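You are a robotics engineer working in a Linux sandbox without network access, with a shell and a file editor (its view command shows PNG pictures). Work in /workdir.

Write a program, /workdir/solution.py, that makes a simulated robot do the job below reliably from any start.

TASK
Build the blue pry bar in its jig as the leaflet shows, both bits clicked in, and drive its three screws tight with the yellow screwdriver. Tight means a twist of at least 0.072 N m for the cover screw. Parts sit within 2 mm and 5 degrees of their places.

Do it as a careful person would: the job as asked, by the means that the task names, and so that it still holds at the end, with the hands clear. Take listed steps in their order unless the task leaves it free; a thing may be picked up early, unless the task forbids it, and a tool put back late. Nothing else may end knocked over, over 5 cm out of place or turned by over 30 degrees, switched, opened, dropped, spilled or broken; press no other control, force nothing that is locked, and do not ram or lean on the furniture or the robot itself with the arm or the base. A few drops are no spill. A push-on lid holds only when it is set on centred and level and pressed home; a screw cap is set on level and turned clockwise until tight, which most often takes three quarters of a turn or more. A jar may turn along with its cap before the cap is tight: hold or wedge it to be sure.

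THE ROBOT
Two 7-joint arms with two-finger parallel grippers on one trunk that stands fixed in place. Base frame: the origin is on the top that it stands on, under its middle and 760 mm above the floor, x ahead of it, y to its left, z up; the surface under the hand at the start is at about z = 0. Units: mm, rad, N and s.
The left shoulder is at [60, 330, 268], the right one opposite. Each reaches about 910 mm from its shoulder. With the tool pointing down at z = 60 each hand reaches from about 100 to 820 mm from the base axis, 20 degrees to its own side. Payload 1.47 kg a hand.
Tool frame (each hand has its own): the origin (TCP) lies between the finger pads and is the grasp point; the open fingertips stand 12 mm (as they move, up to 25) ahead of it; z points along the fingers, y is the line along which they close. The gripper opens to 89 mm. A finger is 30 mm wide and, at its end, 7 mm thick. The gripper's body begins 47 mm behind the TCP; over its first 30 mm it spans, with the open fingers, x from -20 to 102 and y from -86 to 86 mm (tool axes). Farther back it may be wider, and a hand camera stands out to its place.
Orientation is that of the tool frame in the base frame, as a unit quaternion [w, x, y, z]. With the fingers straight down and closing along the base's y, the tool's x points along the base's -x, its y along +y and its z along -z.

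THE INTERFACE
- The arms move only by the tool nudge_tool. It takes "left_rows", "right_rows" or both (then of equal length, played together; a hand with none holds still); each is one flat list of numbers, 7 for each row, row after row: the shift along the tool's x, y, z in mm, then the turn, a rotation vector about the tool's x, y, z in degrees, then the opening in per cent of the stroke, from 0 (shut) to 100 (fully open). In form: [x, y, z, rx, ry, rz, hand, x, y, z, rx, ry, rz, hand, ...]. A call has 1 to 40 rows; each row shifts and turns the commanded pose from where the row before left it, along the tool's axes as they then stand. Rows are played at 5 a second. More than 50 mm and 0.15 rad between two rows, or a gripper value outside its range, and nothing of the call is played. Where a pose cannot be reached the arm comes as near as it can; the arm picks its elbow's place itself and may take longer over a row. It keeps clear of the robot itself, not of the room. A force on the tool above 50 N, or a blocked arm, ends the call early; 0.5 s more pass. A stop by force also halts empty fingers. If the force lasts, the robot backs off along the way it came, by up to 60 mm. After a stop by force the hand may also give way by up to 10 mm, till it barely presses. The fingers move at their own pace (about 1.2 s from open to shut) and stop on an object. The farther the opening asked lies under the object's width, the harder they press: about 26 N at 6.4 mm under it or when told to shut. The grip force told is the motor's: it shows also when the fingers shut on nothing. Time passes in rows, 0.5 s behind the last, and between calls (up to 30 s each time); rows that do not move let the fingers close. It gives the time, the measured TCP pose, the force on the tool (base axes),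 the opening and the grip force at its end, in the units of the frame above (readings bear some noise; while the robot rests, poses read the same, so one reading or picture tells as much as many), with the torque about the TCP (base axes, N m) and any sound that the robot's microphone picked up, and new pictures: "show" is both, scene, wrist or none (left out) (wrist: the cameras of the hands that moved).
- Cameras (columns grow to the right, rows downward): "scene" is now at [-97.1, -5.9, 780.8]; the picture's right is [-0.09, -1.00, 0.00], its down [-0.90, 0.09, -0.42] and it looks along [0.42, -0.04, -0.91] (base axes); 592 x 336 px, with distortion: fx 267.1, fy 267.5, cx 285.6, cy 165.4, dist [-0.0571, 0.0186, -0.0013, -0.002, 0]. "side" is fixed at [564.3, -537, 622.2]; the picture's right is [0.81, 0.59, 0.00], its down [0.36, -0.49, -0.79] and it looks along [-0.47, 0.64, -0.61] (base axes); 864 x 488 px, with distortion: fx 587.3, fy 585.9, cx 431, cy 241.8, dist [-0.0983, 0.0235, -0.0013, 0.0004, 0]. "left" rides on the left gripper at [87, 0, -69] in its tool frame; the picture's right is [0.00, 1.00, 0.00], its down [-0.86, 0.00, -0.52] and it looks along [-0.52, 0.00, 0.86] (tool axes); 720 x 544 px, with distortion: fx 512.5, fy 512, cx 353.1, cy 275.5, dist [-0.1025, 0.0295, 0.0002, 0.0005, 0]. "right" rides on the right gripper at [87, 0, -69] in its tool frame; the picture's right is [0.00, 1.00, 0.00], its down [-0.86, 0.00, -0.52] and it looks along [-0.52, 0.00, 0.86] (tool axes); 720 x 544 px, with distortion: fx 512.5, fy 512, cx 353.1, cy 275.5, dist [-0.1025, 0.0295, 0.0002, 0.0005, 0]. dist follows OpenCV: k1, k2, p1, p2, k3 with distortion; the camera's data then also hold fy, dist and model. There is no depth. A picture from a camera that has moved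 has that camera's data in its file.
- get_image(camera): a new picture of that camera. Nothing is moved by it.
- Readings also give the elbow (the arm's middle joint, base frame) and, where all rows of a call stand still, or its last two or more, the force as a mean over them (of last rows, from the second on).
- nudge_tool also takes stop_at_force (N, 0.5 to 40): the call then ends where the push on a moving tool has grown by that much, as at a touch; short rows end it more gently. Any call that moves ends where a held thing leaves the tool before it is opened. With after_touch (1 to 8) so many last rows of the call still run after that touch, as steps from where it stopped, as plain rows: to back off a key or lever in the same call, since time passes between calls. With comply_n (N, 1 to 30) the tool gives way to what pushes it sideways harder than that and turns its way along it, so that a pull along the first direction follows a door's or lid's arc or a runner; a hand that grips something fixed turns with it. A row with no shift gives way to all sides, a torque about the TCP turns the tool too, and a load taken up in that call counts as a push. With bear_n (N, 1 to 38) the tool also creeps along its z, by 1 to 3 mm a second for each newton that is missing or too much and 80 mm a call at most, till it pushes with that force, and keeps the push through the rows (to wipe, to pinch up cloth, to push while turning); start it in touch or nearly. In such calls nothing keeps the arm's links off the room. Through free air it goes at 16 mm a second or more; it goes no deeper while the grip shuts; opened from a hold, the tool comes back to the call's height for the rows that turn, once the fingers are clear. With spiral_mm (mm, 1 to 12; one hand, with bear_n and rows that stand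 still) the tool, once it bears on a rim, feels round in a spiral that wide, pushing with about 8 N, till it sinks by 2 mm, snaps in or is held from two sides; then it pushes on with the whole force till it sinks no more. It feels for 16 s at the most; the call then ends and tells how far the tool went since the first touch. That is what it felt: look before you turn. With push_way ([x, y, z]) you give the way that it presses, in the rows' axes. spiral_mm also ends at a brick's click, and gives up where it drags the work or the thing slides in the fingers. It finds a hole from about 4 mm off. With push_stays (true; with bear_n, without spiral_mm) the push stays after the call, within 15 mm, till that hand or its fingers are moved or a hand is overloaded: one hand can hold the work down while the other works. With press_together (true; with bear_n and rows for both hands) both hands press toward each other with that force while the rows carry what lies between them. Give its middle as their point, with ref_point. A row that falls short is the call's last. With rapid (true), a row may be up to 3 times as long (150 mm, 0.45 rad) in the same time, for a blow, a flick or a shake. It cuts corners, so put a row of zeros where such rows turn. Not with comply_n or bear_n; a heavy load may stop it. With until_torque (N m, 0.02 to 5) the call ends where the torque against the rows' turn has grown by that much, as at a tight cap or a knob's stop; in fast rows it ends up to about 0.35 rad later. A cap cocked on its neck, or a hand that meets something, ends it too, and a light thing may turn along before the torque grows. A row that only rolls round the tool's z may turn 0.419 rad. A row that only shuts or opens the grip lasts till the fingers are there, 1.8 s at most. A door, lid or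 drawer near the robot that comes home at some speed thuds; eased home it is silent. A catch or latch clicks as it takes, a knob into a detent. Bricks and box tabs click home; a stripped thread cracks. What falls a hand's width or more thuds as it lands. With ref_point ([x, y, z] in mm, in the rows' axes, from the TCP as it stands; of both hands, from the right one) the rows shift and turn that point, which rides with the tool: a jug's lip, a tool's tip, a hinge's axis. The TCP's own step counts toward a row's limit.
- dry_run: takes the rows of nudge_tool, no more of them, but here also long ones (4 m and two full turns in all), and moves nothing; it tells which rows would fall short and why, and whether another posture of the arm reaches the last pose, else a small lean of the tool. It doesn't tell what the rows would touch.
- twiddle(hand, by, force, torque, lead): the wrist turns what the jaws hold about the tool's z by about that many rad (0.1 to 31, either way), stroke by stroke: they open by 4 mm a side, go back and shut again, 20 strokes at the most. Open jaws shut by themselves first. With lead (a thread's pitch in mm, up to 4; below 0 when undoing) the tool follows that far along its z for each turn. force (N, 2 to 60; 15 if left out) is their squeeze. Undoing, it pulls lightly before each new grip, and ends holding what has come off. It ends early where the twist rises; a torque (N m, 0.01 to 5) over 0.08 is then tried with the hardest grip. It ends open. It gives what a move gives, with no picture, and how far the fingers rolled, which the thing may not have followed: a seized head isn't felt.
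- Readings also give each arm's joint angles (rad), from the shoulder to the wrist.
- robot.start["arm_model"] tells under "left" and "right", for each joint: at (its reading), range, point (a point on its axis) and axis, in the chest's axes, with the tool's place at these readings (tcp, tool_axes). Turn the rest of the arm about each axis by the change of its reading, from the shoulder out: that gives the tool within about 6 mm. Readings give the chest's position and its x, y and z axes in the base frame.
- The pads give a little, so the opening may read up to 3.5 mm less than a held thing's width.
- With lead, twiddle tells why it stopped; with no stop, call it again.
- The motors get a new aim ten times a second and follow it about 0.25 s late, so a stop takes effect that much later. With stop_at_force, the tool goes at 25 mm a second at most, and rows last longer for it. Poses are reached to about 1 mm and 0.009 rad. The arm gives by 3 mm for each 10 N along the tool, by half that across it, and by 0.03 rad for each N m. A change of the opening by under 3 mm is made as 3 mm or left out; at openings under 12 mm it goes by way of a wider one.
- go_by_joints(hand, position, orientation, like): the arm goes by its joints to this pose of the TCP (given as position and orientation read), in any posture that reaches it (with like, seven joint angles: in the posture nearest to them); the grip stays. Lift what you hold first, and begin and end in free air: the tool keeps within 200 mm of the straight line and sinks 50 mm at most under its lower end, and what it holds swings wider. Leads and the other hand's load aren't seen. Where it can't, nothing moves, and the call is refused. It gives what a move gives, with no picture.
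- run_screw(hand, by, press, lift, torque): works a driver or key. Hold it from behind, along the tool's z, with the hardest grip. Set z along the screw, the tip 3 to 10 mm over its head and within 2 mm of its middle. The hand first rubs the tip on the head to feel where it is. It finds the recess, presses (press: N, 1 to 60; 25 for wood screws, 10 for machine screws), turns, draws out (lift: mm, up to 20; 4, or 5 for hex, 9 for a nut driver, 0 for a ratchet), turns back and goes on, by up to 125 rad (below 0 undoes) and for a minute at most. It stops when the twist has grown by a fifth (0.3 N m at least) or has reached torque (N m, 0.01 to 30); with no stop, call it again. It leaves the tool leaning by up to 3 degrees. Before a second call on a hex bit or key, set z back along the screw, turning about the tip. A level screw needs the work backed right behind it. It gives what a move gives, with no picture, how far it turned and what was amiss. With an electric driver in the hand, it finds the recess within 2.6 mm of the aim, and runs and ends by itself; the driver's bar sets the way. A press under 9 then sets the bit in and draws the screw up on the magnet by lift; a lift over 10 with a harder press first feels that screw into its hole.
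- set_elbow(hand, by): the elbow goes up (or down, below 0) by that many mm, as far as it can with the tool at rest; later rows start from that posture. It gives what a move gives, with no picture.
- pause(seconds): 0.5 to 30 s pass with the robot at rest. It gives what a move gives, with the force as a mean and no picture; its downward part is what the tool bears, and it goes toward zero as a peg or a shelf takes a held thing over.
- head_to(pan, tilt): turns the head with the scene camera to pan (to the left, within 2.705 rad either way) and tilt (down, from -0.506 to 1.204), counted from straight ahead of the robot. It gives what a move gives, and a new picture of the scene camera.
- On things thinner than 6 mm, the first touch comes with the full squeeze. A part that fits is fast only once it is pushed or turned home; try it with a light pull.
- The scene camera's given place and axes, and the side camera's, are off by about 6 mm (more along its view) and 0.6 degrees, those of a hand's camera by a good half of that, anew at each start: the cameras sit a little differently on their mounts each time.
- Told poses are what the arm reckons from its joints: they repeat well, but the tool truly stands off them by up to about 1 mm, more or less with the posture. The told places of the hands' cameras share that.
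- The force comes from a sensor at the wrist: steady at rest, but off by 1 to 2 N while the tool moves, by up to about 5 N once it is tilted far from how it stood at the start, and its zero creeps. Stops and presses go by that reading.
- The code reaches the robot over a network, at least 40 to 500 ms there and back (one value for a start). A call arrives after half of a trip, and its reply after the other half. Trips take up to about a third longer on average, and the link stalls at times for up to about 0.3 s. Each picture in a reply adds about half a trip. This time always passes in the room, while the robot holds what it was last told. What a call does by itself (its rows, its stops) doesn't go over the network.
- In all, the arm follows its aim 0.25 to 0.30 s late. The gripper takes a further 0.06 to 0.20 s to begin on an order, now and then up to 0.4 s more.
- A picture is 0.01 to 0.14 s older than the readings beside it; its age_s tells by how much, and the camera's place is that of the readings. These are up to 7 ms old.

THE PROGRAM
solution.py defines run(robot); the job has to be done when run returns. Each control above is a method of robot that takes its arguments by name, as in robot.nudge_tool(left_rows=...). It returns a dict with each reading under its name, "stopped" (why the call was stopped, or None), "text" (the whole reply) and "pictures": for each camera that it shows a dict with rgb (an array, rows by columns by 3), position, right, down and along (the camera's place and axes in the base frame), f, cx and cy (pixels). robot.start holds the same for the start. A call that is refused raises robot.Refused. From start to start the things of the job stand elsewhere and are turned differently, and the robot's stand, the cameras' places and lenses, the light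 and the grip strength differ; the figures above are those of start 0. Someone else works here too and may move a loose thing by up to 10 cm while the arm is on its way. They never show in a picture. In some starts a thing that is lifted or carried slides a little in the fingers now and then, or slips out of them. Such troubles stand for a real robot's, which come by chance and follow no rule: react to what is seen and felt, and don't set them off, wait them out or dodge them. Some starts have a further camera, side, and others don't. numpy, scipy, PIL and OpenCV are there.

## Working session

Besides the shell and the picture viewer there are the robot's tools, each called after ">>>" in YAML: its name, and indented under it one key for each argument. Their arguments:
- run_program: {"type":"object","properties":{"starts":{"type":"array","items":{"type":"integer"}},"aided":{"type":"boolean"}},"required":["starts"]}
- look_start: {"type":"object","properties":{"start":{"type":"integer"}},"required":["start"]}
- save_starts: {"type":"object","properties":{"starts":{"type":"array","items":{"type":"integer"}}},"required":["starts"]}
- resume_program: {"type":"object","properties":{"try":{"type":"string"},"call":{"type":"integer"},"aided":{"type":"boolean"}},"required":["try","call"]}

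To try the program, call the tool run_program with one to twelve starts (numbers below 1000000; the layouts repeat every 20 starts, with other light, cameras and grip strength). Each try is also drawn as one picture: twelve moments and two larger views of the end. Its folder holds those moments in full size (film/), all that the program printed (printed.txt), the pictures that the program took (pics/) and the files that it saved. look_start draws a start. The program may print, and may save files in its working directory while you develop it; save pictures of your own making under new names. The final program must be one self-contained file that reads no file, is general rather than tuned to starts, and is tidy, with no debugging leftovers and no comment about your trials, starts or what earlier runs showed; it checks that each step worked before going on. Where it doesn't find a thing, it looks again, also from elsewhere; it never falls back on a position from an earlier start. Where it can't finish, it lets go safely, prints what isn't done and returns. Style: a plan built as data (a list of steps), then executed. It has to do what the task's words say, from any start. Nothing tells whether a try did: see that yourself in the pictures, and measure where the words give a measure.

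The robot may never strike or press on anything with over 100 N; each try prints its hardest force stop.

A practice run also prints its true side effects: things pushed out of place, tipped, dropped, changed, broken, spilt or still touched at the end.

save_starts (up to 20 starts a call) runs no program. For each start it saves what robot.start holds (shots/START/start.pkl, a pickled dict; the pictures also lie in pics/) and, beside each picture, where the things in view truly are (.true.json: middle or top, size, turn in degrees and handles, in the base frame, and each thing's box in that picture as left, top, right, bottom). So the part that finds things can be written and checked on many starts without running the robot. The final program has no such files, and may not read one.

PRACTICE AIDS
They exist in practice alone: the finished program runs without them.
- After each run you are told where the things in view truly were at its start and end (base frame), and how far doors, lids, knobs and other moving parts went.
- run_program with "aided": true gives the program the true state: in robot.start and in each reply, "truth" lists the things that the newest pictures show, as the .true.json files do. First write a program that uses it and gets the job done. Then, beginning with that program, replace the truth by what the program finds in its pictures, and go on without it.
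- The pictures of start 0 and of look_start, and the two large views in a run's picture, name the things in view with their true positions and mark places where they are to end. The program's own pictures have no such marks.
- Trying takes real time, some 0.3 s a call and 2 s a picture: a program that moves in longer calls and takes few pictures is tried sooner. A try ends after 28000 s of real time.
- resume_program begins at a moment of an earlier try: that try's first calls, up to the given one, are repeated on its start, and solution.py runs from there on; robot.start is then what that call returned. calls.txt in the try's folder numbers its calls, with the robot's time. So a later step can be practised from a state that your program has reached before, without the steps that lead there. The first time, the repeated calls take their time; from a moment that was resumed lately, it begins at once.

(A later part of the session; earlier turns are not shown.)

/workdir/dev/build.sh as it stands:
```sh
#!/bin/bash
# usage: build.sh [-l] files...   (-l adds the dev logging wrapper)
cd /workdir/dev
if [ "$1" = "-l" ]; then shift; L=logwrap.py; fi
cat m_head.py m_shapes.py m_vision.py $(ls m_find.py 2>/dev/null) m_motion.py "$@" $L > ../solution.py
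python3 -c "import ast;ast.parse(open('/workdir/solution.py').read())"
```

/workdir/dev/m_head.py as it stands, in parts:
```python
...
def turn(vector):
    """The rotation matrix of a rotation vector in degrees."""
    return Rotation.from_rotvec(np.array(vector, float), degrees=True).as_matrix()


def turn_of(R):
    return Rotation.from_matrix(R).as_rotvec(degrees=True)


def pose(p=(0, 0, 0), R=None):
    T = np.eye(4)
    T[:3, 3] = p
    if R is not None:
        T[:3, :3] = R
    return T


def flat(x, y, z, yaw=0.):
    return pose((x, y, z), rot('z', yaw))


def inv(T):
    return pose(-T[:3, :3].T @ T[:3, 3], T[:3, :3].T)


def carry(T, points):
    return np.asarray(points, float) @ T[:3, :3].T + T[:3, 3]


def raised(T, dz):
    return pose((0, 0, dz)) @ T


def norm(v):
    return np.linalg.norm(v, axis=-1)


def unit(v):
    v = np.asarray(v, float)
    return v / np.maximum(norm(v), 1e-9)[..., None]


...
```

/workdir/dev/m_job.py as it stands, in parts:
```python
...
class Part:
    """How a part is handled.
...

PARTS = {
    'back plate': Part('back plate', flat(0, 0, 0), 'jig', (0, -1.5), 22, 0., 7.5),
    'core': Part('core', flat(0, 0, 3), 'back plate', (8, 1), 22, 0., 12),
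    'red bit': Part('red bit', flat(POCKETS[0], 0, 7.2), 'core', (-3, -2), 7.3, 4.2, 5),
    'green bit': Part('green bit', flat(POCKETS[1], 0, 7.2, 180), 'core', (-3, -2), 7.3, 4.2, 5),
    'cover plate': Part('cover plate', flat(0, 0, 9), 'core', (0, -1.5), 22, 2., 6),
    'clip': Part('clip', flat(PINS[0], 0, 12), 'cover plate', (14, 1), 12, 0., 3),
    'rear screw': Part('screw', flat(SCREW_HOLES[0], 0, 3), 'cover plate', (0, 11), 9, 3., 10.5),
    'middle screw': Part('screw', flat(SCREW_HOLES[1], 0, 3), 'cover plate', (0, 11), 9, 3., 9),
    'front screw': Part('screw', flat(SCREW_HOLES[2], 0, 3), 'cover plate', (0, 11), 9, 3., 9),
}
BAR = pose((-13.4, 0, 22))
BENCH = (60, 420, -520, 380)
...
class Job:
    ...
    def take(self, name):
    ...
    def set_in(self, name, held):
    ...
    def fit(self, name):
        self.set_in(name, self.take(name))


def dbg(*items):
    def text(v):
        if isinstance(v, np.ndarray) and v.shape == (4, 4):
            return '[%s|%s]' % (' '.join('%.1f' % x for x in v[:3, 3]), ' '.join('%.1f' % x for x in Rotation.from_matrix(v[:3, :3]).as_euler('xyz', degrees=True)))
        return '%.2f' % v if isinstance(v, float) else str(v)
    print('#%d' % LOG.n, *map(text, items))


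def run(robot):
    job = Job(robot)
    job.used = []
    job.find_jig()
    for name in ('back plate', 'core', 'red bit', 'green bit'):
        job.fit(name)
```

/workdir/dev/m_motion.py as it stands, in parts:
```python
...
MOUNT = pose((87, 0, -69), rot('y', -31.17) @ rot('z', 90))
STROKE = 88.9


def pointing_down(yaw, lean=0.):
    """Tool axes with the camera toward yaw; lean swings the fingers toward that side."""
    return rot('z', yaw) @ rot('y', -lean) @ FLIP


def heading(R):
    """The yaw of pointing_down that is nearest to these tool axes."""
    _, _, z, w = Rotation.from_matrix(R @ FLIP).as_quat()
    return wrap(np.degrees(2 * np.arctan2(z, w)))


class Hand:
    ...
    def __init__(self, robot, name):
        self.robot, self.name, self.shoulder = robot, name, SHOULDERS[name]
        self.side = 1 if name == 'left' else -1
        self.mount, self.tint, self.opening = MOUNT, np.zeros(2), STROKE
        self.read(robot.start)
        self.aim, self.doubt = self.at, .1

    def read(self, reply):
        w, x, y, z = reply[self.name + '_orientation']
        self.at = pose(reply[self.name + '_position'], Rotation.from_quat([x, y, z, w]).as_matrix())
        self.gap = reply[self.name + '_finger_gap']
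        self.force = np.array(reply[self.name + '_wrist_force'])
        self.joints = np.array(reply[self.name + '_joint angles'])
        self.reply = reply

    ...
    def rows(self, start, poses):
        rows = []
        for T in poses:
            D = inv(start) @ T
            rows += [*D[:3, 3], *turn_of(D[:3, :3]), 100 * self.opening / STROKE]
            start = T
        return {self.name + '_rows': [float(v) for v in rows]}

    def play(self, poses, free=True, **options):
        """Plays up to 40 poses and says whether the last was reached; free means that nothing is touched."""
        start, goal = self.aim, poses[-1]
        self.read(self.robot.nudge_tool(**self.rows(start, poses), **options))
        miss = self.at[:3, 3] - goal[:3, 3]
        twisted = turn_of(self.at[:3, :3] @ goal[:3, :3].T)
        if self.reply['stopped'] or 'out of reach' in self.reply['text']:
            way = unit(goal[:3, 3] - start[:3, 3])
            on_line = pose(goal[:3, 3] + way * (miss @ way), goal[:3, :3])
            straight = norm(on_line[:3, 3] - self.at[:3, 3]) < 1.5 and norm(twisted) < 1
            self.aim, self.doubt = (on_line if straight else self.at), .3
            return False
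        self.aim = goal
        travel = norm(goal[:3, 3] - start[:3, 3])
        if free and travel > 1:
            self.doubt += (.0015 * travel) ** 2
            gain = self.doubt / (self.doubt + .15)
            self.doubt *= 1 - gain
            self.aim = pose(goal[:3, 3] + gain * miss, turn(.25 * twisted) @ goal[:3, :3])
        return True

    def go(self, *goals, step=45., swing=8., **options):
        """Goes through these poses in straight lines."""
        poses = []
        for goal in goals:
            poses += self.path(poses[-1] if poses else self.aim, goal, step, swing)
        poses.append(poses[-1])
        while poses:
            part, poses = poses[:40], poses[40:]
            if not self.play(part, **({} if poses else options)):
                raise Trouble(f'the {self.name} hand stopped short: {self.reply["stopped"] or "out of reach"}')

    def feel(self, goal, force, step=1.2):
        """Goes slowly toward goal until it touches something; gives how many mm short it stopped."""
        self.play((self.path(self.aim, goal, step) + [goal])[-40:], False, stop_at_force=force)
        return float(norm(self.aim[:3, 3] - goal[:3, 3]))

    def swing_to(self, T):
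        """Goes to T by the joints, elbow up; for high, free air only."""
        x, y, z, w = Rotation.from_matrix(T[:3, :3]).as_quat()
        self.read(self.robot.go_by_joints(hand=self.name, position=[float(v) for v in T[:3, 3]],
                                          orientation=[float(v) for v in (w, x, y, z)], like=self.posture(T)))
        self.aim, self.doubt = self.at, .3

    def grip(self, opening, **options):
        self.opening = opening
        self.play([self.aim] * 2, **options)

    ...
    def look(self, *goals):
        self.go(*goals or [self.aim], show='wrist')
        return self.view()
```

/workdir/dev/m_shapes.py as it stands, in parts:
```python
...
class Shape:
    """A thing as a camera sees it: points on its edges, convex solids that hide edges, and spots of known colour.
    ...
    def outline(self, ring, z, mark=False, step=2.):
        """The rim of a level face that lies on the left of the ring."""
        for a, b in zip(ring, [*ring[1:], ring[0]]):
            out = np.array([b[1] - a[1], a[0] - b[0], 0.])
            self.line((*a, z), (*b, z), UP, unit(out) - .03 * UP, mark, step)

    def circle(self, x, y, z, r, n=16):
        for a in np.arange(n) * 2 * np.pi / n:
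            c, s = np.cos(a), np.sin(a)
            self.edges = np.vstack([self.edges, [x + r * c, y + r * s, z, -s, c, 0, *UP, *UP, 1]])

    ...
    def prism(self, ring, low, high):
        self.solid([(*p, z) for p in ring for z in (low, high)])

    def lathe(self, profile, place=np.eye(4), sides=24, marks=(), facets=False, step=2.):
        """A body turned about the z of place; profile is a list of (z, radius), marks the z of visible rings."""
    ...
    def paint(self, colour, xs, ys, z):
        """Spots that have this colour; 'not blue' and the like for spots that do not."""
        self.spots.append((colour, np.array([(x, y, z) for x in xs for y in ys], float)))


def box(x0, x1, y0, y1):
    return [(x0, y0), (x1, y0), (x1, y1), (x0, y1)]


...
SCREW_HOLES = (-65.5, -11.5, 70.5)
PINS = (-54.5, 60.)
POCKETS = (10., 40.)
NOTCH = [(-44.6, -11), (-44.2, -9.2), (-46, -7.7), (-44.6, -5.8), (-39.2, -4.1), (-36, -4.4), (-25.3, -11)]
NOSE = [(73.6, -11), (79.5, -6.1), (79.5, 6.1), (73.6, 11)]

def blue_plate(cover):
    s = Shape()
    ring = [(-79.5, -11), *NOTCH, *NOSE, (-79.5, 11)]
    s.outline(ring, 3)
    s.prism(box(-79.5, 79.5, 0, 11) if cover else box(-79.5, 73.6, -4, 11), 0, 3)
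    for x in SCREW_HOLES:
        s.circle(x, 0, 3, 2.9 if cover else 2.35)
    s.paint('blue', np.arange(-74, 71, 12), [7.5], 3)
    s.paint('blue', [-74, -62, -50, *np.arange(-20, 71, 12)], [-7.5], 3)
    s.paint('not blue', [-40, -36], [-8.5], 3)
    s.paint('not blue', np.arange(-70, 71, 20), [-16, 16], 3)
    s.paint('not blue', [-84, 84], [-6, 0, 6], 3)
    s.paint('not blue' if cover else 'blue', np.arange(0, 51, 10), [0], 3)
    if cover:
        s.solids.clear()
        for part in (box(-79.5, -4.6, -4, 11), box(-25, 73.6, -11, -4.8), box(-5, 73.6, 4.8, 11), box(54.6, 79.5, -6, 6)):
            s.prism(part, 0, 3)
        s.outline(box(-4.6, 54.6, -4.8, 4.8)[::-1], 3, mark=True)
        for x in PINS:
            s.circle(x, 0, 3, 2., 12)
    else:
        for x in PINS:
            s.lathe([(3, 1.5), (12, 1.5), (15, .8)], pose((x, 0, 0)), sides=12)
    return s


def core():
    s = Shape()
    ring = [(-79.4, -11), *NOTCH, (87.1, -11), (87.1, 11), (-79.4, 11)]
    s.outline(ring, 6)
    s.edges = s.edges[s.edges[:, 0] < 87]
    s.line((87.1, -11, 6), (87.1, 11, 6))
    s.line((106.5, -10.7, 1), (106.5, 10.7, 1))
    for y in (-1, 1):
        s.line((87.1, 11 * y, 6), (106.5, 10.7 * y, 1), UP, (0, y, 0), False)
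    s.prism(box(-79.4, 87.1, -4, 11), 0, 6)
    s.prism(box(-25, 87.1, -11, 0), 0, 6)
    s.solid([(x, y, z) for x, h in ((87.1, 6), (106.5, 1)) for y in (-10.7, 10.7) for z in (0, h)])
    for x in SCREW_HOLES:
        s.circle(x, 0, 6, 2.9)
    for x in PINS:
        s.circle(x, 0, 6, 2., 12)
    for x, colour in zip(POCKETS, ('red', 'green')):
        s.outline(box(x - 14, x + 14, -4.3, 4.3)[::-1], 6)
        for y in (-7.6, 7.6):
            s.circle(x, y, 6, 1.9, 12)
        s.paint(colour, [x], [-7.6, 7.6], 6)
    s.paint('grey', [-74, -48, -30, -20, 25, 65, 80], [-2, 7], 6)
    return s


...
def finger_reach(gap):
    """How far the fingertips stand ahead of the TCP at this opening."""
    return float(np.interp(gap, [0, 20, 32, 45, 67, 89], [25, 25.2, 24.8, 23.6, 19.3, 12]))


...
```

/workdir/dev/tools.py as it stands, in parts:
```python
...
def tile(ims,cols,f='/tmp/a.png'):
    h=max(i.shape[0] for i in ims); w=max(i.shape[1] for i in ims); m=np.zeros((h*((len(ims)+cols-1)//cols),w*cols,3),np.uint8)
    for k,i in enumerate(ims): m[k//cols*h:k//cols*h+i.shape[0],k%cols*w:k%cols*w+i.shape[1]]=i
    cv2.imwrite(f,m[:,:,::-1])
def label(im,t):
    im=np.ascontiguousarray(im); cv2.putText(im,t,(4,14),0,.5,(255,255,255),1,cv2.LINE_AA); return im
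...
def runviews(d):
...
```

```bash
cd /workdir; python3 - <<'E'
p='/workdir/dev/m_shapes.py'; s=open(p).read()
old=s[s.index("def blue_plate"):s.index("def core")]
new='''def blue_plate(cover):
    s, top = Shape(), 3 if cover else 4
    s.outline([(-79.5, -11), *NOTCH, *NOSE, (-79.5, 11)], top)
    for x in SCREW_HOLES:
        s.circle(x, 0, top, 2.9 if cover else 2.35)
    s.paint('blue', np.arange(-74, 71, 12), [7.5], top)
    s.paint('blue', [-74, -62, -50, *np.arange(-20, 71, 12)], [-7.5], top)
    s.paint('not blue', [-40, -36], [-8.5], top)
    s.paint('not blue', np.arange(-70, 71, 20), [-16, 16], top)
    s.paint('not blue', [-84, 84], [-6, 0, 6], top)
    s.paint('not blue' if cover else 'blue', np.arange(0, 51, 10), [0], top)
    if cover:
        for part in (box(-79.5, -4.6, -4, 11), box(-25, 73.6, -11, -4.8), box(-5, 73.6, 4.8, 11), box(54.6, 79.5, -6, 6)):
            s.prism(part, 0, top)
        s.outline(box(-4.6, 54.6, -4.8, 4.8)[::-1], top, mark=True)
        for x in PINS:
            s.circle(x, 0, top, 2., 12)
    else:
        s.prism(box(-79.5, 73.6, -4, 11), 0, top)
        s.prism(box(-25, 73.6, -11, 0), 0, top)
        for x in PINS:
            s.lathe([(top, 1.5), (12.5, 1.5), (15.3, .8)], pose((x, 0, 0)), sides=12)
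    return s


'''
s=s.replace(old,new); open(p,'w').write(s)

p='/workdir/dev/m_motion.py'; s=open(p).read()
old=s[s.index("    def play(self"):s.index("    def go(self")]
new='''    def play(self, poses, free=True, **options):
        """Plays up to 40 poses and says whether the last was reached; free means that nothing is touched."""
        start, goal = self.aim, poses[-1]
        self.read(self.robot.nudge_tool(**self.rows(start, poses), **options))
        stopped = self.reply['stopped'] or 'out of reach' in self.reply['text']
        if stopped:
            way = unit(goal[:3, 3] - start[:3, 3])
            goal = pose(way * ((self.at - goal)[:3, 3] @ way)) @ goal
            self.doubt[:3, :3] += 2 * np.outer(way, way)
        self.follow(goal, free and not stopped)
        return not stopped

    def follow(self, goal, weigh):
        """Takes goal as the new aim; a Kalman filter mends it from where the tool came to rest."""
        shift = (goal - self.aim)[:3, 3]
        F = np.eye(6)
        F[:3, 3:] = np.radians(np.cross(np.eye(3), shift)).T
        self.aim, self.doubt = goal, F @ self.doubt @ F.T + LANDING / 300
        miss = np.r_[(self.at - goal)[:3, 3], turn_of(self.at[:3, :3] @ goal[:3, :3].T)]
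        if norm(miss[:3]) > 3 or norm(miss[3:]) > 1.5:
            self.reset()
        elif weigh and norm(shift) > 1:
            gain = self.doubt @ np.linalg.inv(self.doubt + LANDING)
            self.doubt = self.doubt - gain @ self.doubt
            mend = gain @ miss
            self.aim = pose(goal[:3, 3] + mend[:3], turn(mend[3:]) @ goal[:3, :3])
            MISS.append((self.name, LOG.n, miss, shift, np.sqrt(np.diag(self.doubt))))

    def reset(self):
        self.aim, self.doubt = self.at, 2 * LANDING

'''
s=s.replace(old,new)
s=s.replace("        self.aim, self.doubt = self.at, .1\n","        self.reset()\n").replace("        self.aim, self.doubt = self.at, .3\n","        self.reset()\n")
s=s.replace("STROKE = 88.9\n","STROKE = 88.9\nLANDING = np.diag([.35] * 3 + [.13] * 3) ** 2\nMISS = []\n")
open(p,'w').write(s)

p='/workdir/dev/m_job.py'; s=open(p).read()
old=s[s.index("PARTS = {"):s.index("BAR =")]
new='''PARTS = {
    'back plate': Part('back plate', flat(0, 0, 0), 'jig', (0, -1), 22, 0., 7.5),
    'core': Part('core', flat(0, 0, 4), 'back plate', (8, 1), 22, 0., 11.3),
    'red bit': Part('red bit', flat(POCKETS[0], 0, 13.2), 'core', (-3, -2), 7.3, 0, 1),
    'green bit': Part('green bit', flat(POCKETS[1], 0, 13.2, 180), 'core', (-3, -2), 7.3, 0, 1),
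    'cover plate': Part('cover plate', flat(0, 0, 10), 'core', (0, -1.5), 22, 2., 5.3),
    'clip': Part('clip', flat(PINS[0], 0, 13), 'cover plate', (14, 1), 12, 0., 2.3),
    'rear screw': Part('screw', flat(SCREW_HOLES[0], 0, 4), 'cover plate', (0, 11), 9, 2., 10.5),
    'middle screw': Part('screw', flat(SCREW_HOLES[1], 0, 4), 'cover plate', (0, 11), 9, 2., 9),
    'front screw': Part('screw', flat(SCREW_HOLES[2], 0, 4), 'cover plate', (0, 11), 9, 2., 9),
}
'''
s=s.replace(old,new)
s=s.replace('''        self.set_in(name, self.take(name))
''','''        self.set_in(name, self.take(name))
        if 'bit' in name:
            self.click(name)

    def click(self, name):
        part, hand = PARTS[name], self.hand
        bit = self.jig @ self.built[name]
        goal = pose(carry(bit, (-2, 0, 3.2 + finger_reach(0))), pointing_down(heading(hand.aim[:3, :3])))
        hand.opening = 0
        hand.go(raised(goal, 25))
        hand.grip(0)
        hand.go(raised(goal, 5))
        dbg('  touch', hand.feel(raised(goal, -4), 3), hand.force, inv(goal) @ hand.at)
        for k in range(10):
            hand.play([raised(hand.aim, -1.3)] * 3, False)
            dbg('  press', hand.force, inv(goal) @ hand.at, hand.reply['text'][-200:].split('head pan')[1], set(hand.reply) - set(self.robot.start))
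            if hand.force[2] > 30:
                break
        hand.go(raised(goal, 25))
        hand.opening = STROKE
        hand.look(raised(goal, 55))
        dbg('  truth', [(t['centre'], t['foot_top_z']) for t in LOG.truth if name.split()[0] + ' band' in t['name']])
        self.built[name] = self.built[name] @ pose((0, 0, -3))
''')
s=s.replace('''    for name in ('back plate', 'core', 'red bit', 'green bit'):
        job.fit(name)''','''    try:
        for name in PARTS:
            job.fit(name)
    finally:
        _pk.dump(MISS, open('miss.pkl', 'wb'))''')
open(p,'w').write(s)
E
dev/build.sh -l m_job.py
```

```text
(no output)
```

>>> run_program:
  starts: [13]
  aided: true

```text
start 13: the program crashed; ended at 34 s after 15 calls; force stops 0; side effects: none; picture: runs/013_start13/film.png
truly, at the start (base frame, mm): pry bar jig middle [235.0, -150.0, 15.0], turned -90.0 degrees; pry bar back plate middle [238.0, 118.0, 24.0], turned -85.0 degrees; pry bar core middle [280.0, 116.0, 19.0], turned -85.0 degrees; pry bar cover plate middle [321.0, 126.0, 17.0], turned -85.0 degrees; pocket clip middle [190.0, 183.0, 19.0], turned -85.0 degrees; red banded bit middle [195.0, 129.0, 19.0], turned -85.0 degrees; green banded bit middle [197.0, 98.0, 19.0], turned -85.0 degrees; cover screw middle [200.0, 65.0, 18.0], turned -85.0 degrees; cover screw middle [203.0, 37.0, 18.0], turned -85.0 degrees; cover screw middle [206.0, 9.0, 18.0], turned -85.0 degrees; pry bar leaflet middle [475.0, -50.0, 133.0], turned -90.0 degrees; steel parts dish middle [360.0, 355.0, 21.0], turned -90.0 degrees; parts board middle [259.0, 114.0, 11.0], turned -85.0 degrees; cross screwdriver middle [327.0, -213.0, 15.0], turned -91.0 degrees; wallet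 middle [660.0, 120.0, 9.0], turned -83.0 degrees; vernier calliper middle [219.0, 402.0, 3.0], turned -90.0 degrees
truly, at the end (base frame, mm): pry bar jig middle [235.0, -150.0, 15.0], turned -90.0 degrees; pry bar back plate middle [300.0, -144.0, 5.0], turned -93.0 degrees; pry bar core middle [280.0, 116.0, 19.0], turned -85.0 degrees; pry bar cover plate middle [321.0, 126.0, 17.0], turned -85.0 degrees; pocket clip middle [190.0, 183.0, 19.0], turned -85.0 degrees; red banded bit middle [195.0, 129.0, 19.0], turned -85.0 degrees; green banded bit middle [197.0, 98.0, 19.0], turned -85.0 degrees; cover screw middle [200.0, 65.0, 18.0], turned -85.0 degrees; cover screw middle [203.0, 37.0, 18.0], turned -85.0 degrees; cover screw middle [206.0, 9.0, 18.0], turned -85.0 degrees; cross screwdriver middle [327.0, -213.0, 15.0], turned -91.0 degrees; pry bar leaflet middle [475.0, -50.0, 133.0], turned -90.0 degrees; parts board middle [259.0, 114.0, 11.0], turned -85.0 degrees; cross screwdriver middle [304.0, -435.0, 11.0], turned 3.0 degrees; flat screwdriver middle [309.0, -485.0, 11.0], turned -2.0 degrees; pry bar cover plate middle [424.0, 558.0, 26.0], turned -94.0 degrees
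truly, parts that move: calliper slide slides from 0 (shut) to 100 (open) mm: -0 at the start, -0 to -0 on the way, -0 at the end
#8 calibrated right 0.77 [1.9 5.3 2.6|-0.0 -0.0 0.0]
#8 jig 0.94 [233.3 -152.0 0.4|-0.8 -0.3 -90.0]
#8 back plate survey 0.95 [236.5 114.9 15.2|-0.1 -0.1 -84.8]
#8   hand right 95.20 64.54
#9   first 0.76 [237.4 117.8 16.1|-0.1 0.5 -85.0]
#10   second 0.87 [237.6 118.1 16.4|-0.3 0.5 -85.0]
#13   gripped 0.00 22.00 [0.3 0.1 0. ] [0.1 0.2 -0.1|-0.2 0.0 -0.0]
Traceback (most recent call last):
  File "solution.py", line 1058, in run
    _run0(r)
    ~~~~~^^^
  File "solution.py", line 1021, in run
    job.fit(name)
    ~~~~~~~^^^^^^
  File "solution.py", line 982, in fit
    self.set_in(name, self.take(name))
    ~~~~~~~~~~~^^^^^^^^^^^^^^^^^^^^^^^
  File "solution.py", line 963, in set_in
    view = hand.look(*self.travel(max(peeks, key=hand.room)))
  File "solution.py", line 774, in look
    self.go(*goals or [self.aim], show='wrist')
    ~~~~~~~^^^^^^^^^^^^^^^^^^^^^^^^^^^^^^^^^^^^
  File "solution.py", line 752, in go
    raise Trouble(f'the {self.name} hand stopped short: {self.reply["stopped"] or "out of reach"}')
<run_path>.Trouble: the right hand stopped short: stopped in row 10 (right hand): the held thing left the tool; the commanded pose is now the measured one
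```

View /workdir/runs/013_start13/film.png

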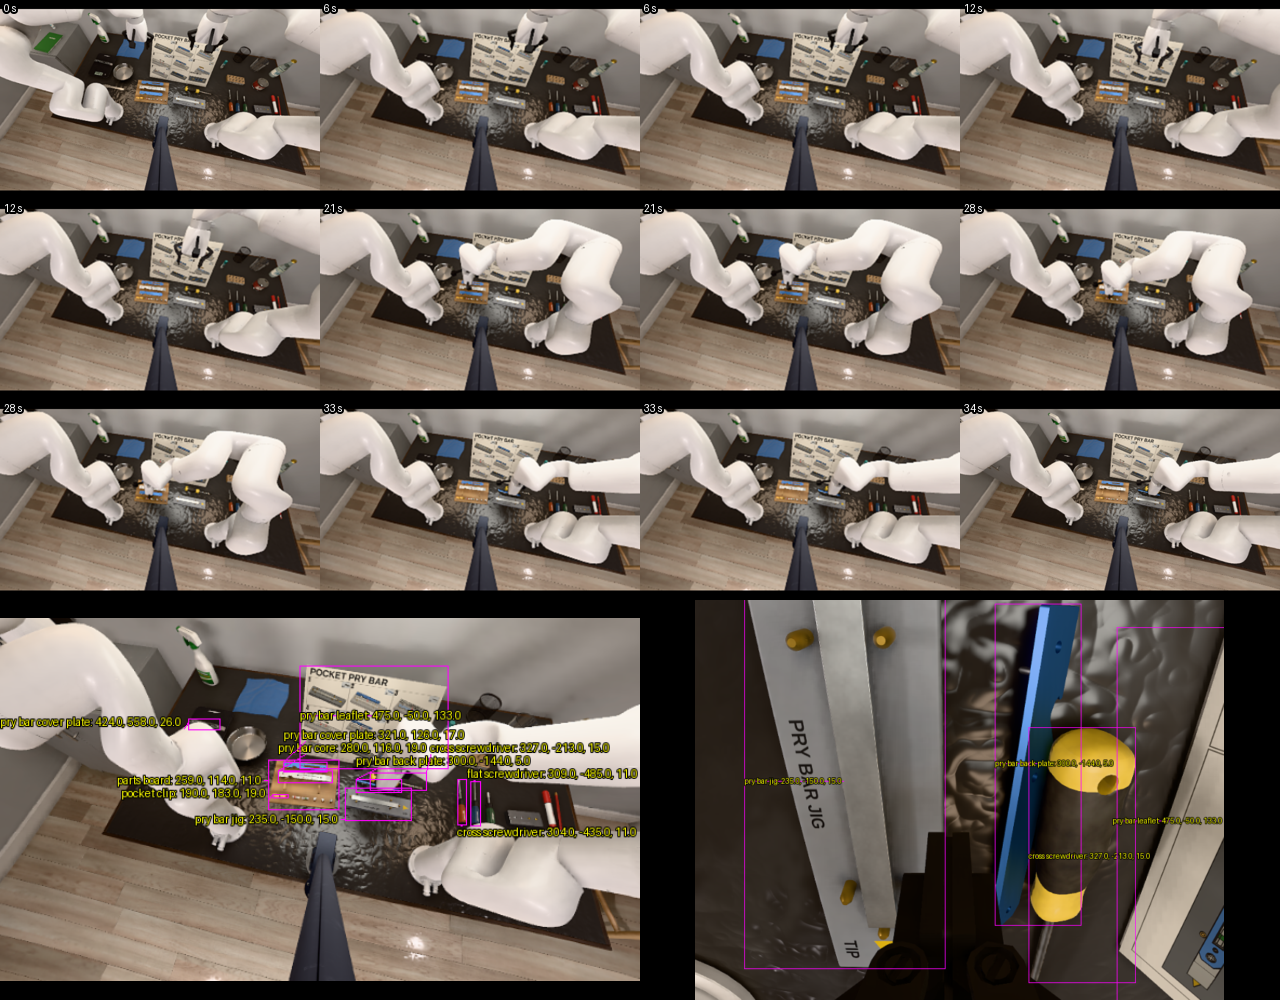

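```bash
cd /workdir; sed -n '/^#13 /,$p' runs/013_start13/replies.txt | grep -v -E "^left|chest|head pan|elbow|joint" | cut -c1-250
```

```text
#13 nudge_tool {'right_rows': '2 rows, last [0.0, 0.0, 0.0, 0.0, 0.0, 0.0, 0.0]'}
time_s: 29.4
right_position: [238.1, 118.0, 40.6]
right_orientation: [-0.001, 0.676, 0.737, -0.001]
right_wrist_force: [0.3, 0.1, 0.0]
right_mean force: [0.17, -0.03, -0.05]
right_wrist_torque: [0.0, 0.02, 0.0]
right_finger_gap: 22.0
right_grip_force: 27.8
#14 nudge_tool {'right_rows': '4 rows, last [0.0, 0.0, 0.0, 0.0, 0.0, 0.0, 0.0]'}
time_s: 31.0
right_position: [237.8, 117.8, 55.9]
right_orientation: [-0.001, 0.676, 0.737, -0.001]
right_wrist_force: [0.1, 0.0, -1.0]
right_wrist_torque: [0.01, 0.01, 0.0]
right_finger_gap: 22.0
right_grip_force: 28.0
#15 nudge_tool {'right_rows': '10 rows, last [0.0, 0.0, 0.0, 0.0, 0.0, 0.0, 0.0]', 'show': 'wrist'}
time_s: 33.5
right_position: [271.3, -138.9, 86.2]
right_orientation: [-0.003, 0.708, 0.706, 0.0]
right_wrist_force: [0.1, 0.2, -0.3]
right_wrist_torque: [-0.04, 0.02, 0.01]
right_finger_gap: 0.0
right_grip_force: 22.8
stopped in row 10 (right hand): the held thing left the tool; the commanded pose is now the measured one
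```

>>> run_program:
  starts: [13,33,7]
  aided: true

```text
start 13: the program ran to its end; ended at 330 s after 148 calls; force stops 0; side effects: none; picture: runs/014_start13/film.png
truly, at the start (base frame, mm): pry bar jig middle [235.0, -150.0, 15.0], turned -90.0 degrees; pry bar back plate middle [238.0, 118.0, 24.0], turned -85.0 degrees; pry bar core middle [280.0, 116.0, 19.0], turned -85.0 degrees; pry bar cover plate middle [321.0, 126.0, 17.0], turned -85.0 degrees; pocket clip middle [190.0, 183.0, 19.0], turned -85.0 degrees; red banded bit middle [195.0, 129.0, 19.0], turned -85.0 degrees; green banded bit middle [197.0, 98.0, 19.0], turned -85.0 degrees; cover screw middle [200.0, 65.0, 18.0], turned -85.0 degrees; cover screw middle [203.0, 37.0, 18.0], turned -85.0 degrees; cover screw middle [206.0, 9.0, 18.0], turned -85.0 degrees; pry bar leaflet middle [475.0, -50.0, 133.0], turned -90.0 degrees; steel parts dish middle [360.0, 355.0, 21.0], turned -90.0 degrees; parts board middle [259.0, 114.0, 11.0], turned -85.0 degrees; cross screwdriver middle [327.0, -213.0, 15.0], turned -91.0 degrees; wallet middle [660.0, 120.0, 9.0], turned -83.0 degrees; vernier calliper middle [219.0, 402.0, 3.0], turned -90.0 degrees
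truly, at the end (base frame, mm): pry bar jig middle [235.0, -150.0, 15.0], turned -90.0 degrees; pry bar back plate middle [235.0, -136.0, 30.0], turned -90.0 degrees; pry bar core middle [235.0, -150.0, 29.0], turned -90.0 degrees; pry bar cover plate middle [236.0, -136.0, 33.0], turned -90.0 degrees; pocket clip middle [236.0, -90.0, 38.0], turned -90.0 degrees; red banded bit middle [235.0, -145.0, 30.0], turned -90.0 degrees; green banded bit middle [235.0, -175.0, 30.0], turned -90.0 degrees; cover screw middle [200.0, 65.0, 18.0], turned -85.0 degrees; cover screw middle [203.0, 37.0, 18.0], turned -85.0 degrees; cover screw middle [206.0, 9.0, 18.0], turned -85.0 degrees; cross screwdriver middle [327.0, -213.0, 15.0], turned -91.0 degrees; cross screwdriver middle [304.0, -435.0, 11.0], turned 3.0 degrees; pry bar leaflet middle [475.0, -50.0, 133.0], turned -90.0 degrees; flat screwdriver middle [309.0, -485.0, 11.0], turned -2.0 degrees; parts board middle [259.0, 114.0, 11.0], turned -85.0 degrees; magnetic bit handle middle [294.0, -535.0, 11.0], turned 1.0 degrees
truly, parts that move: calliper slide slides from 0 (shut) to 100 (open) mm: -0 at the start, -0 to -0 on the way, -0 at the end
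t [0.2 0.2 -2.1|0.1 -0.1 0.2]
#112   jig 0.65 [233.9 -149.6 -0.3|-0.6 0.2 -90.1]
#112   onto 0.80 [-0.7 0.5 9.6|0.0 0.0 -0.0]
#112   placed 0.65 [-0.2 0.1 -0.3|-0.0 -0.0 0.2]
#112 rear screw survey 0.73 [192.4 -432.8 6.0|0.0 0.0 90.0]
#112   hand right 90.00 -26.38
#113   first 0.70 [170.4 -476.0 6.0|0.0 0.0 90.0]
#114   second 0.00 [167.9 -479.7 -0.6|0.0 0.0 90.0]
#117   gripped 0.00 0.00 [ 0.1 -0.2 -0.3] [0.4 0.0 -0.3|0.1 -0.2 0.1]
#119   held 0.00 [-0.0 -0.0 0.0|0.0 0.0 0.0] 0.00
#119   jig 0.59 [234.8 -149.2 -1.5|-0.5 0.1 -90.3]
#119   onto 0.85 [-0.6 0.4 9.7|0.0 0.0 -0.0]
#120   hover off [0.1 -0.0 0.0|0.3 0.1 0.0]
#121   short 0.49 [ 0.2 -0.3  0.3] stopped in row 13 (right hand): the force on the tool changed by as much as was asked; the commanded pose now lies on the row's line, as far along as the tool got [-0.1 -0.1 -1.5|0.1 0.2 0.0]
#124   jig 0.64 [235.0 -149.5 -1.1|-0.6 0.0 -90.2]
#124   onto 0.86 [-0.5 0.4 9.7|0.0 0.0 -0.0]
#124   placed 0.18 [-0.0 0.0 0.1|-0.0 -0.0 -0.0]
#124 middle screw survey 0.73 [192.4 -432.8 6.0|0.0 0.0 90.0]
#124   hand right 90.00 -26.38
#125   first 0.69 [170.4 -476.4 6.0|0.0 0.0 90.0]
#126   second 0.00 [167.9 -480.1 -0.6|0.0 0.0 90.0]
#129   gripped 0.00 0.00 [ 0.1 -0.1 -0.1] [0.1 -0.0 -0.1|0.1 -0.1 -0.0]
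#131   held 0.00 [0.0 0.0 -0.0|0.0 0.0 0.0] 0.00
#131   jig 0.53 [234.9 -149.6 -0.6|-0.5 0.1 -90.2]
#131   onto 0.83 [-0.6 0.4 9.7|0.0 0.0 -0.1]
#132   hover off [0.2 0.5 -0.3|0.1 0.1 -0.2]
#133   short 1.08 [-0.1 -0.5  0.1] stopped in row 12 (right hand): the force on the tool changed by as much as was asked; the commanded pose now lies on the row's line, as far along as the tool got [-0.5 -0.1 -2.1|0.1 0.1 -0.2]
#136   jig 0.65 [235.0 -149.8 -0.5|-0.4 0.0 -90.2]
#136   onto 0.89 [-0.7 0.4 9.7|0.0 0.0 -0.1]
#136   placed 0.08 [-0.2 -0.2 0.3|0.0 -0.0 -0.0]
#136 front screw survey 0.73 [192.4 -432.8 6.0|0.0 0.0 90.0]
#136   hand right 90.00 -26.38
#137   first 0.69 [170.4 -476.0 6.0|0.0 0.0 90.0]
#138   second 0.00 [167.9 -479.7 -0.6|0.0 0.0 90.0]
#141   gripped 0.00 0.00 [-0.1 -0.2 -0.1] [0.2 -1.4 0.1|-0.2 -0.1 0.4]
#143   held 0.00 [-0.0 0.0 -0.0|0.0 0.0 0.0] 0.00
#143   jig 0.59 [235.5 -149.6 -0.8|-0.4 -0.0 -90.2]
#143   onto 0.82 [-0.9 0.4 9.7|0.0 0.0 -0.1]
#144   hover off [-0.2 0.3 0.1|0.0 0.3 -0.1]
#145   short 0.00 [ 0.  -0.3 -0.2] None [0.0 0.1 -1.1|0.0 0.3 -0.1]
#148   jig 0.67 [235.7 -150.2 0.1|-0.5 -0.1 -90.2]
#148   onto 0.89 [-0.9 0.4 9.6|0.0 0.0 -0.2]
#148   placed 0.14 [-0.3 -0.1 0.7|0.0 -0.1 -0.0]

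start 33: the program ran to its end; ended at 328 s after 148 calls; force stops 0; side effects: none; picture: runs/014_start33/film.png
truly, at the start (base frame, mm): pry bar jig middle [235.0, -150.0, 15.0], turned -90.0 degrees; pry bar back plate middle [238.0, 118.0, 24.0], turned -85.0 degrees; pry bar core middle [280.0, 116.0, 19.0], turned -85.0 degrees; pry bar cover plate middle [321.0, 126.0, 17.0], turned -85.0 degrees; pocket clip middle [190.0, 183.0, 19.0], turned -85.0 degrees; red banded bit middle [195.0, 129.0, 19.0], turned -85.0 degrees; green banded bit middle [197.0, 98.0, 19.0], turned -85.0 degrees; cover screw middle [200.0, 65.0, 18.0], turned -85.0 degrees; cover screw middle [203.0, 37.0, 18.0], turned -85.0 degrees; cover screw middle [206.0, 9.0, 18.0], turned -85.0 degrees; pry bar leaflet middle [475.0, -50.0, 133.0], turned -90.0 degrees; steel parts dish middle [360.0, 355.0, 21.0], turned -90.0 degrees; cross screwdriver middle [327.0, -213.0, 15.0], turned -91.0 degrees; parts board middle [259.0, 114.0, 11.0], turned -85.0 degrees; tip-end screw middle [419.0, 498.0, 25.0], turned -94.0 degrees; vernier calliper middle [219.0, 402.0, 3.0], turned -90.0 degrees
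truly, at the end (base frame, mm): pry bar jig middle [235.0, -150.0, 15.0], turned -90.0 degrees; pry bar back plate middle [236.0, -137.0, 30.0], turned -90.0 degrees; pry bar core middle [235.0, -150.0, 29.0], turned -90.0 degrees; pry bar cover plate middle [235.0, -137.0, 33.0], turned -90.0 degrees; pocket clip middle [235.0, -90.0, 38.0], turned -90.0 degrees; red banded bit middle [235.0, -146.0, 31.0], turned -90.0 degrees; green banded bit middle [235.0, -176.0, 31.0], turned -90.0 degrees; cover screw middle [200.0, 65.0, 18.0], turned -85.0 degrees; cover screw middle [233.0, -66.0, 38.0], turned 67.0 degrees; cover screw middle [236.0, -125.0, 34.0], turned 97.0 degrees; cross screwdriver middle [327.0, -213.0, 15.0], turned -91.0 degrees; cross screwdriver middle [303.0, -435.0, 11.0], turned 3.0 degrees; pry bar leaflet middle [475.0, -50.0, 133.0], turned -90.0 degrees; flat screwdriver middle [309.0, -485.0, 11.0], turned -2.0 degrees; parts board middle [259.0, 114.0, 11.0], turned -85.0 degrees; magnetic bit handle middle [294.0, -535.0, 11.0], turned 1.0 degrees
truly, parts that move: kitchen scale tare button slides from 0 (shut) to 2 (open) mm: -0 at the start, -0 to -0 on the way, -0 at the end; calliper slide slides from 0 (shut) to 100 (open) mm: -0 at the start, -0 to -0 on the way, -0 at the end
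7   jig 0.53 [235.1 -149.9 0.9|-0.3 0.0 -89.7]
#107   onto 0.72 [0.2 0.2 9.9|0.0 -0.0 0.1]
#108   hover off [0.1 0.3 -0.1|-0.1 -0.2 -0.1]
#109   short 0.00 [0.  0.2 0.3] None [0.1 0.3 1.0|-0.1 -0.2 -0.1]
#112   jig 0.71 [234.9 -150.1 0.3|-0.4 -0.0 -89.6]
#112   onto 0.82 [0.1 0.2 9.8|0.0 -0.0 0.1]
#112   placed 0.67 [-0.2 0.4 -0.6|-0.0 0.0 0.3]
#112 rear screw survey 0.74 [201.6 39.6 6.0|0.0 0.0 90.0]
#112   hand right 90.00 44.78
#113   first 0.96 [201.6 34.4 6.0|0.0 0.0 90.0]
#114   second 0.32 [202.4 35.5 9.7|0.0 -0.0 90.0]
#117   gripped 0.00 8.80 [ 0.3 -0.1  0.2] [-0.4 -0.9 -0.0|-0.2 0.1 0.2]
#119   held 0.61 [1.1 -0.3 0.0|0.1 0.0 0.0] 8.80
#119   jig 0.51 [235.9 -150.1 0.2|-0.4 -0.1 -89.7]
#119   onto 0.79 [0.4 0.1 9.7|0.0 -0.0 0.0]
#120   hover off [0.3 0.3 0.2|0.2 -0.2 -0.1]
#121   short 9.08 [0.  0.3 0.3] stopped in row 7 (right hand): the force on the tool changed by as much as was asked; the commanded pose now lies on the row's line, as far along as the tool got [-0.2 -0.1 -10.1|0.2 -0.2 -0.1]
#124   jig 0.64 [235.4 -149.7 0.4|-0.5 -0.2 -89.8]
#124   onto 0.87 [0.4 0.0 9.7|0.0 -0.0 0.0]
#124   placed 0.24 [-0.2 0.0 0.4|-0.0 -0.0 0.0]
#124 middle screw survey 0.72 [204.4 12.0 6.0|0.0 0.0 90.0]
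#124   hand right 90.00 57.54
#125   first 0.96 [204.4 6.8 6.0|0.0 0.0 90.0]
#126   second 0.37 [205.5 8.3 10.3|-0.0 -0.0 90.0]
#129   gripped 0.00 8.80 [-0.6  0.2  0.5] [0.6 -0.4 -0.4|0.1 -0.2 -0.0]
#131   held 0.45 [0.0 -0.2 -0.0|-0.0 -0.0 0.0] 8.80
#131   jig 0.55 [236.1 -150.2 0.4|-0.5 -0.2 -89.5]
#131   onto 0.73 [0.3 0.0 9.6|0.0 -0.0 -0.0]
#132   hover off [0.2 0.2 -0.1|0.1 -0.0 0.1]
#133   short 0.00 [-1.5  1.6  0.6] None [-0.3 0.4 -1.6|-0.0 -0.2 0.1]
#136   jig 0.71 [235.3 -149.8 0.4|-0.5 -0.1 -89.7]
#136   onto 0.84 [0.3 0.0 9.6|0.0 -0.0 0.0]
#136   placed 0.82 [-0.2 0.3 0.3|-0.1 -0.0 -0.0]
#136 front screw survey 0.63 [268.8 -403.6 6.0|0.0 0.0 90.0]
#136   hand right 90.00 26.64
#137   first 0.53 [324.4 -428.0 6.0|0.0 0.0 90.0]
#138   second 0.29 [324.7 -427.5 7.8|-0.0 -0.0 90.0]
#141   gripped 0.00 0.00 [-0.2  0.2 -0.4] [-0.2 0.3 -0.2|0.2 -0.1 -0.0]
#143   held 0.00 [0.0 0.0 0.0|0.0 0.0 0.0] 0.00
#143   jig 0.62 [234.9 -150.1 -0.1|-0.4 -0.1 -89.6]
#143   onto 0.90 [0.3 0.0 9.6|0.0 -0.0 -0.0]
#144   hover off [0.0 0.8 0.3|0.0 -0.0 0.1]
#145   short 0.00 [-0.1  0.1 -0.1] None [-0.3 0.1 -0.2|0.0 -0.0 -0.0]
#148   jig 0.73 [234.8 -149.9 0.2|-0.4 -0.0 -89.7]
#148   onto 0.91 [0.3 0.1 9.5|0.0 -0.0 -0.0]
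#148   placed 0.20 [-0.2 -0.1 0.5|0.0 -0.0 -0.0]

start 7: the program crashed; ended at 148 s after 74 calls; force stops 0; side effects: none; picture: runs/014_start7/film.png
truly, at the start (base frame, mm): pry bar jig middle [206.0, -150.0, 15.0], turned -100.0 degrees; pry bar back plate middle [242.0, 164.0, 24.0], turned -92.0 degrees; pry bar core middle [283.0, 157.0, 19.0], turned -92.0 degrees; pry bar cover plate middle [325.0, 162.0, 17.0], turned -92.0 degrees; pocket clip middle [202.0, 234.0, 19.0], turned -92.0 degrees; red banded bit middle [200.0, 180.0, 19.0], turned -92.0 degrees; green banded bit middle [199.0, 149.0, 19.0], turned -92.0 degrees; cover screw middle [198.0, 116.0, 18.0], turned -92.0 degrees; cover screw middle [197.0, 88.0, 18.0], turned -92.0 degrees; cover screw middle [196.0, 60.0, 18.0], turned -92.0 degrees; pry bar leaflet middle [475.0, 0.0, 133.0], turned -90.0 degrees; steel parts dish middle [360.0, 405.0, 21.0], turned -90.0 degrees; cross screwdriver middle [319.0, -170.0, 15.0], turned -103.0 degrees; tip-end screw middle [466.0, 619.0, 25.0], turned -89.0 degrees; wristwatch middle [610.0, -140.0, 5.0], turned -93.0 degrees; polishing cloth middle [630.0, 431.0, 1.0], its own corners [[524.0, 531.0, 1.0], [527.0, 337.0, 1.0], [724.0, 337.0, 2.0], [722.0, 532.0, 2.0]], 100% lying open
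truly, at the end (base frame, mm): pry bar jig middle [206.0, -150.0, 15.0], turned -100.0 degrees; pry bar back plate middle [209.0, -136.0, 30.0], turned -100.0 degrees; pry bar core middle [206.0, -150.0, 29.0], turned -100.0 degrees; pry bar cover plate middle [325.0, 162.0, 17.0], turned -92.0 degrees; pocket clip middle [202.0, 234.0, 19.0], turned -92.0 degrees; red banded bit middle [207.0, -145.0, 30.0], turned -100.0 degrees; green banded bit middle [199.0, 150.0, 19.0], turned -96.0 degrees; cover screw middle [198.0, 116.0, 18.0], turned -92.0 degrees; cover screw middle [197.0, 88.0, 18.0], turned -92.0 degrees; cover screw middle [196.0, 60.0, 18.0], turned -92.0 degrees; parts board middle [262.0, 158.0, 11.0], turned -92.0 degrees; pry bar leaflet middle [475.0, 0.0, 133.0], turned -90.0 degrees; steel parts dish middle [360.0, 405.0, 21.0], turned -90.0 degrees; vernier calliper middle [219.0, 452.0, 3.0], turned -90.0 degrees; right slotted screw middle [284.0, -636.0, 17.0], turned -84.0 degrees; marker pen middle [340.0, -700.0, 9.0], turned 2.0 degrees
orce'}
#52   press [-2.  -2.5  9. ] [0.8 0.5 6.0|0.1 -0.2 0.1] , tilt: [-0.391, 1.201] {'left_mean force', "right joints allow a turn about the tool's z of", 'right_mean force'}
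#53   press [-2.9 -3.8 12.3] [0.9 0.4 6.1|0.1 -0.2 0.1] , tilt: [-0.391, 1.201] {'left_mean force', "right joints allow a turn about the tool's z of", 'right_mean force'}
#54   press [-3.4 -2.7 14.3] [0.9 0.5 6.2|0.1 -0.1 -0.1] , tilt: [-0.391, 1.201] {'left_mean force', "right joints allow a turn about the tool's z of", 'right_mean force'}
#55   press [-5.2 -4.8 20.4] [1.0 0.8 6.3|0.1 -0.1 0.1] , tilt: [-0.391, 1.201] {'left_mean force', "right joints allow a turn about the tool's z of", 'right_mean force'}
#56   press [-6.1 -5.9 23.7] [1.1 0.8 6.3|0.2 -0.1 -0.1] , tilt: [-0.391, 1.201] {'left_mean force', "right joints allow a turn about the tool's z of", 'right_mean force'}
#57   press [-6.9 -7.  26.8] [1.2 0.9 6.4|0.2 -0.1 0.1] , tilt: [-0.391, 1.201] {'left_mean force', "right joints allow a turn about the tool's z of", 'right_mean force'}
#58   press [-5.3 -9.8 29.7] [1.3 0.8 6.4|-0.0 -0.2 0.1] , tilt: [-0.391, 1.201] {'left_mean force', "right joints allow a turn about the tool's z of", 'right_mean force'}
#60   truth [([207.0, -145.0, 30.0], [27.0, 34.0])]
#60 green bit survey 0.84 [198.0 148.8 12.7|-0.1 0.1 89.9]
#68 calibrated left 0.85 [-1.2 -1.1 -4.8|0.0 -0.0 -0.1]
#68   hand left -90.08 27.79
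#69   first 0.55 [196.9 151.4 13.5|-0.0 -0.1 87.4]
#70   second 0.82 [198.2 149.0 20.0|0.1 -0.1 88.6]
#73   gripped 0.00 0.00 [-0.4 -0.5  7.3] [-0.9 -0.6 0.2|0.0 -0.2 -0.0]
Traceback (most recent call last):
  File "solution.py", line 1058, in run
    _run0(r)
    ~~~~~^^^
  File "solution.py", line 1021, in run
    job.fit(name)
    ~~~~~~~^^^^^^
  File "solution.py", line 982, in fit
    self.set_in(name, self.take(name))
                      ~~~~~~~~~^^^^^^
  File "solution.py", line 949, in take
    hand.go(raised(hand.aim, 15), step=5)
    ~~~~~~~^^^^^^^^^^^^^^^^^^^^^^^^^^^^^^
  File "solution.py", line 752, in go
    raise Trouble(f'the {self.name} hand stopped short: {self.reply["stopped"] or "out of reach"}')
<run_path>.Trouble: the left hand stopped short: stopped in row 3 (left hand): the held thing left the tool; the commanded pose is now the measured one
```

```bash
cd /workdir; for s in 13 33; do grep -E "touch|press|truth|short|gripped|second|hover" runs/014_start$s/printed.txt | cut -c1-70 | head -42 | paste - - | column -t -s$'\t' | cut -c1-150; echo; done; grep -h -i -E "click|sound|thud" runs/014_start*/replies.txt | sort | uniq -c; cat > /tmp/v.py <<'E'
exec(open('/workdir/dev/tools.py').read())
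V={v.n:v for v in runviews('runs/014_start7')}
W={v.n:v for v in runviews('runs/014_start33')}
print(sorted(W))
tile([label(v.rgb,str(v.n)) for v in (V[69],V[70],W[114],W[124])],2)
E
python3 /tmp/v.py
```

```text
[6, 7, 8, 9, 10, 15, 16, 18, 20, 21, 22, 27, 28, 30, 32, 33, 34, 39, 40, 42, 44, 60, 61, 62, 67, 68, 70, 72, 88, 89, 90, 95, 96, 98, 100, 101, 102, 107, 108, 110, 112, 113, 114, 119, 120, 122, 124, 125, 126, 131, 132, 134, 136, 137, 138, 143, 144, 146, 148]bash: column: command not found
bash: column: command not found
```

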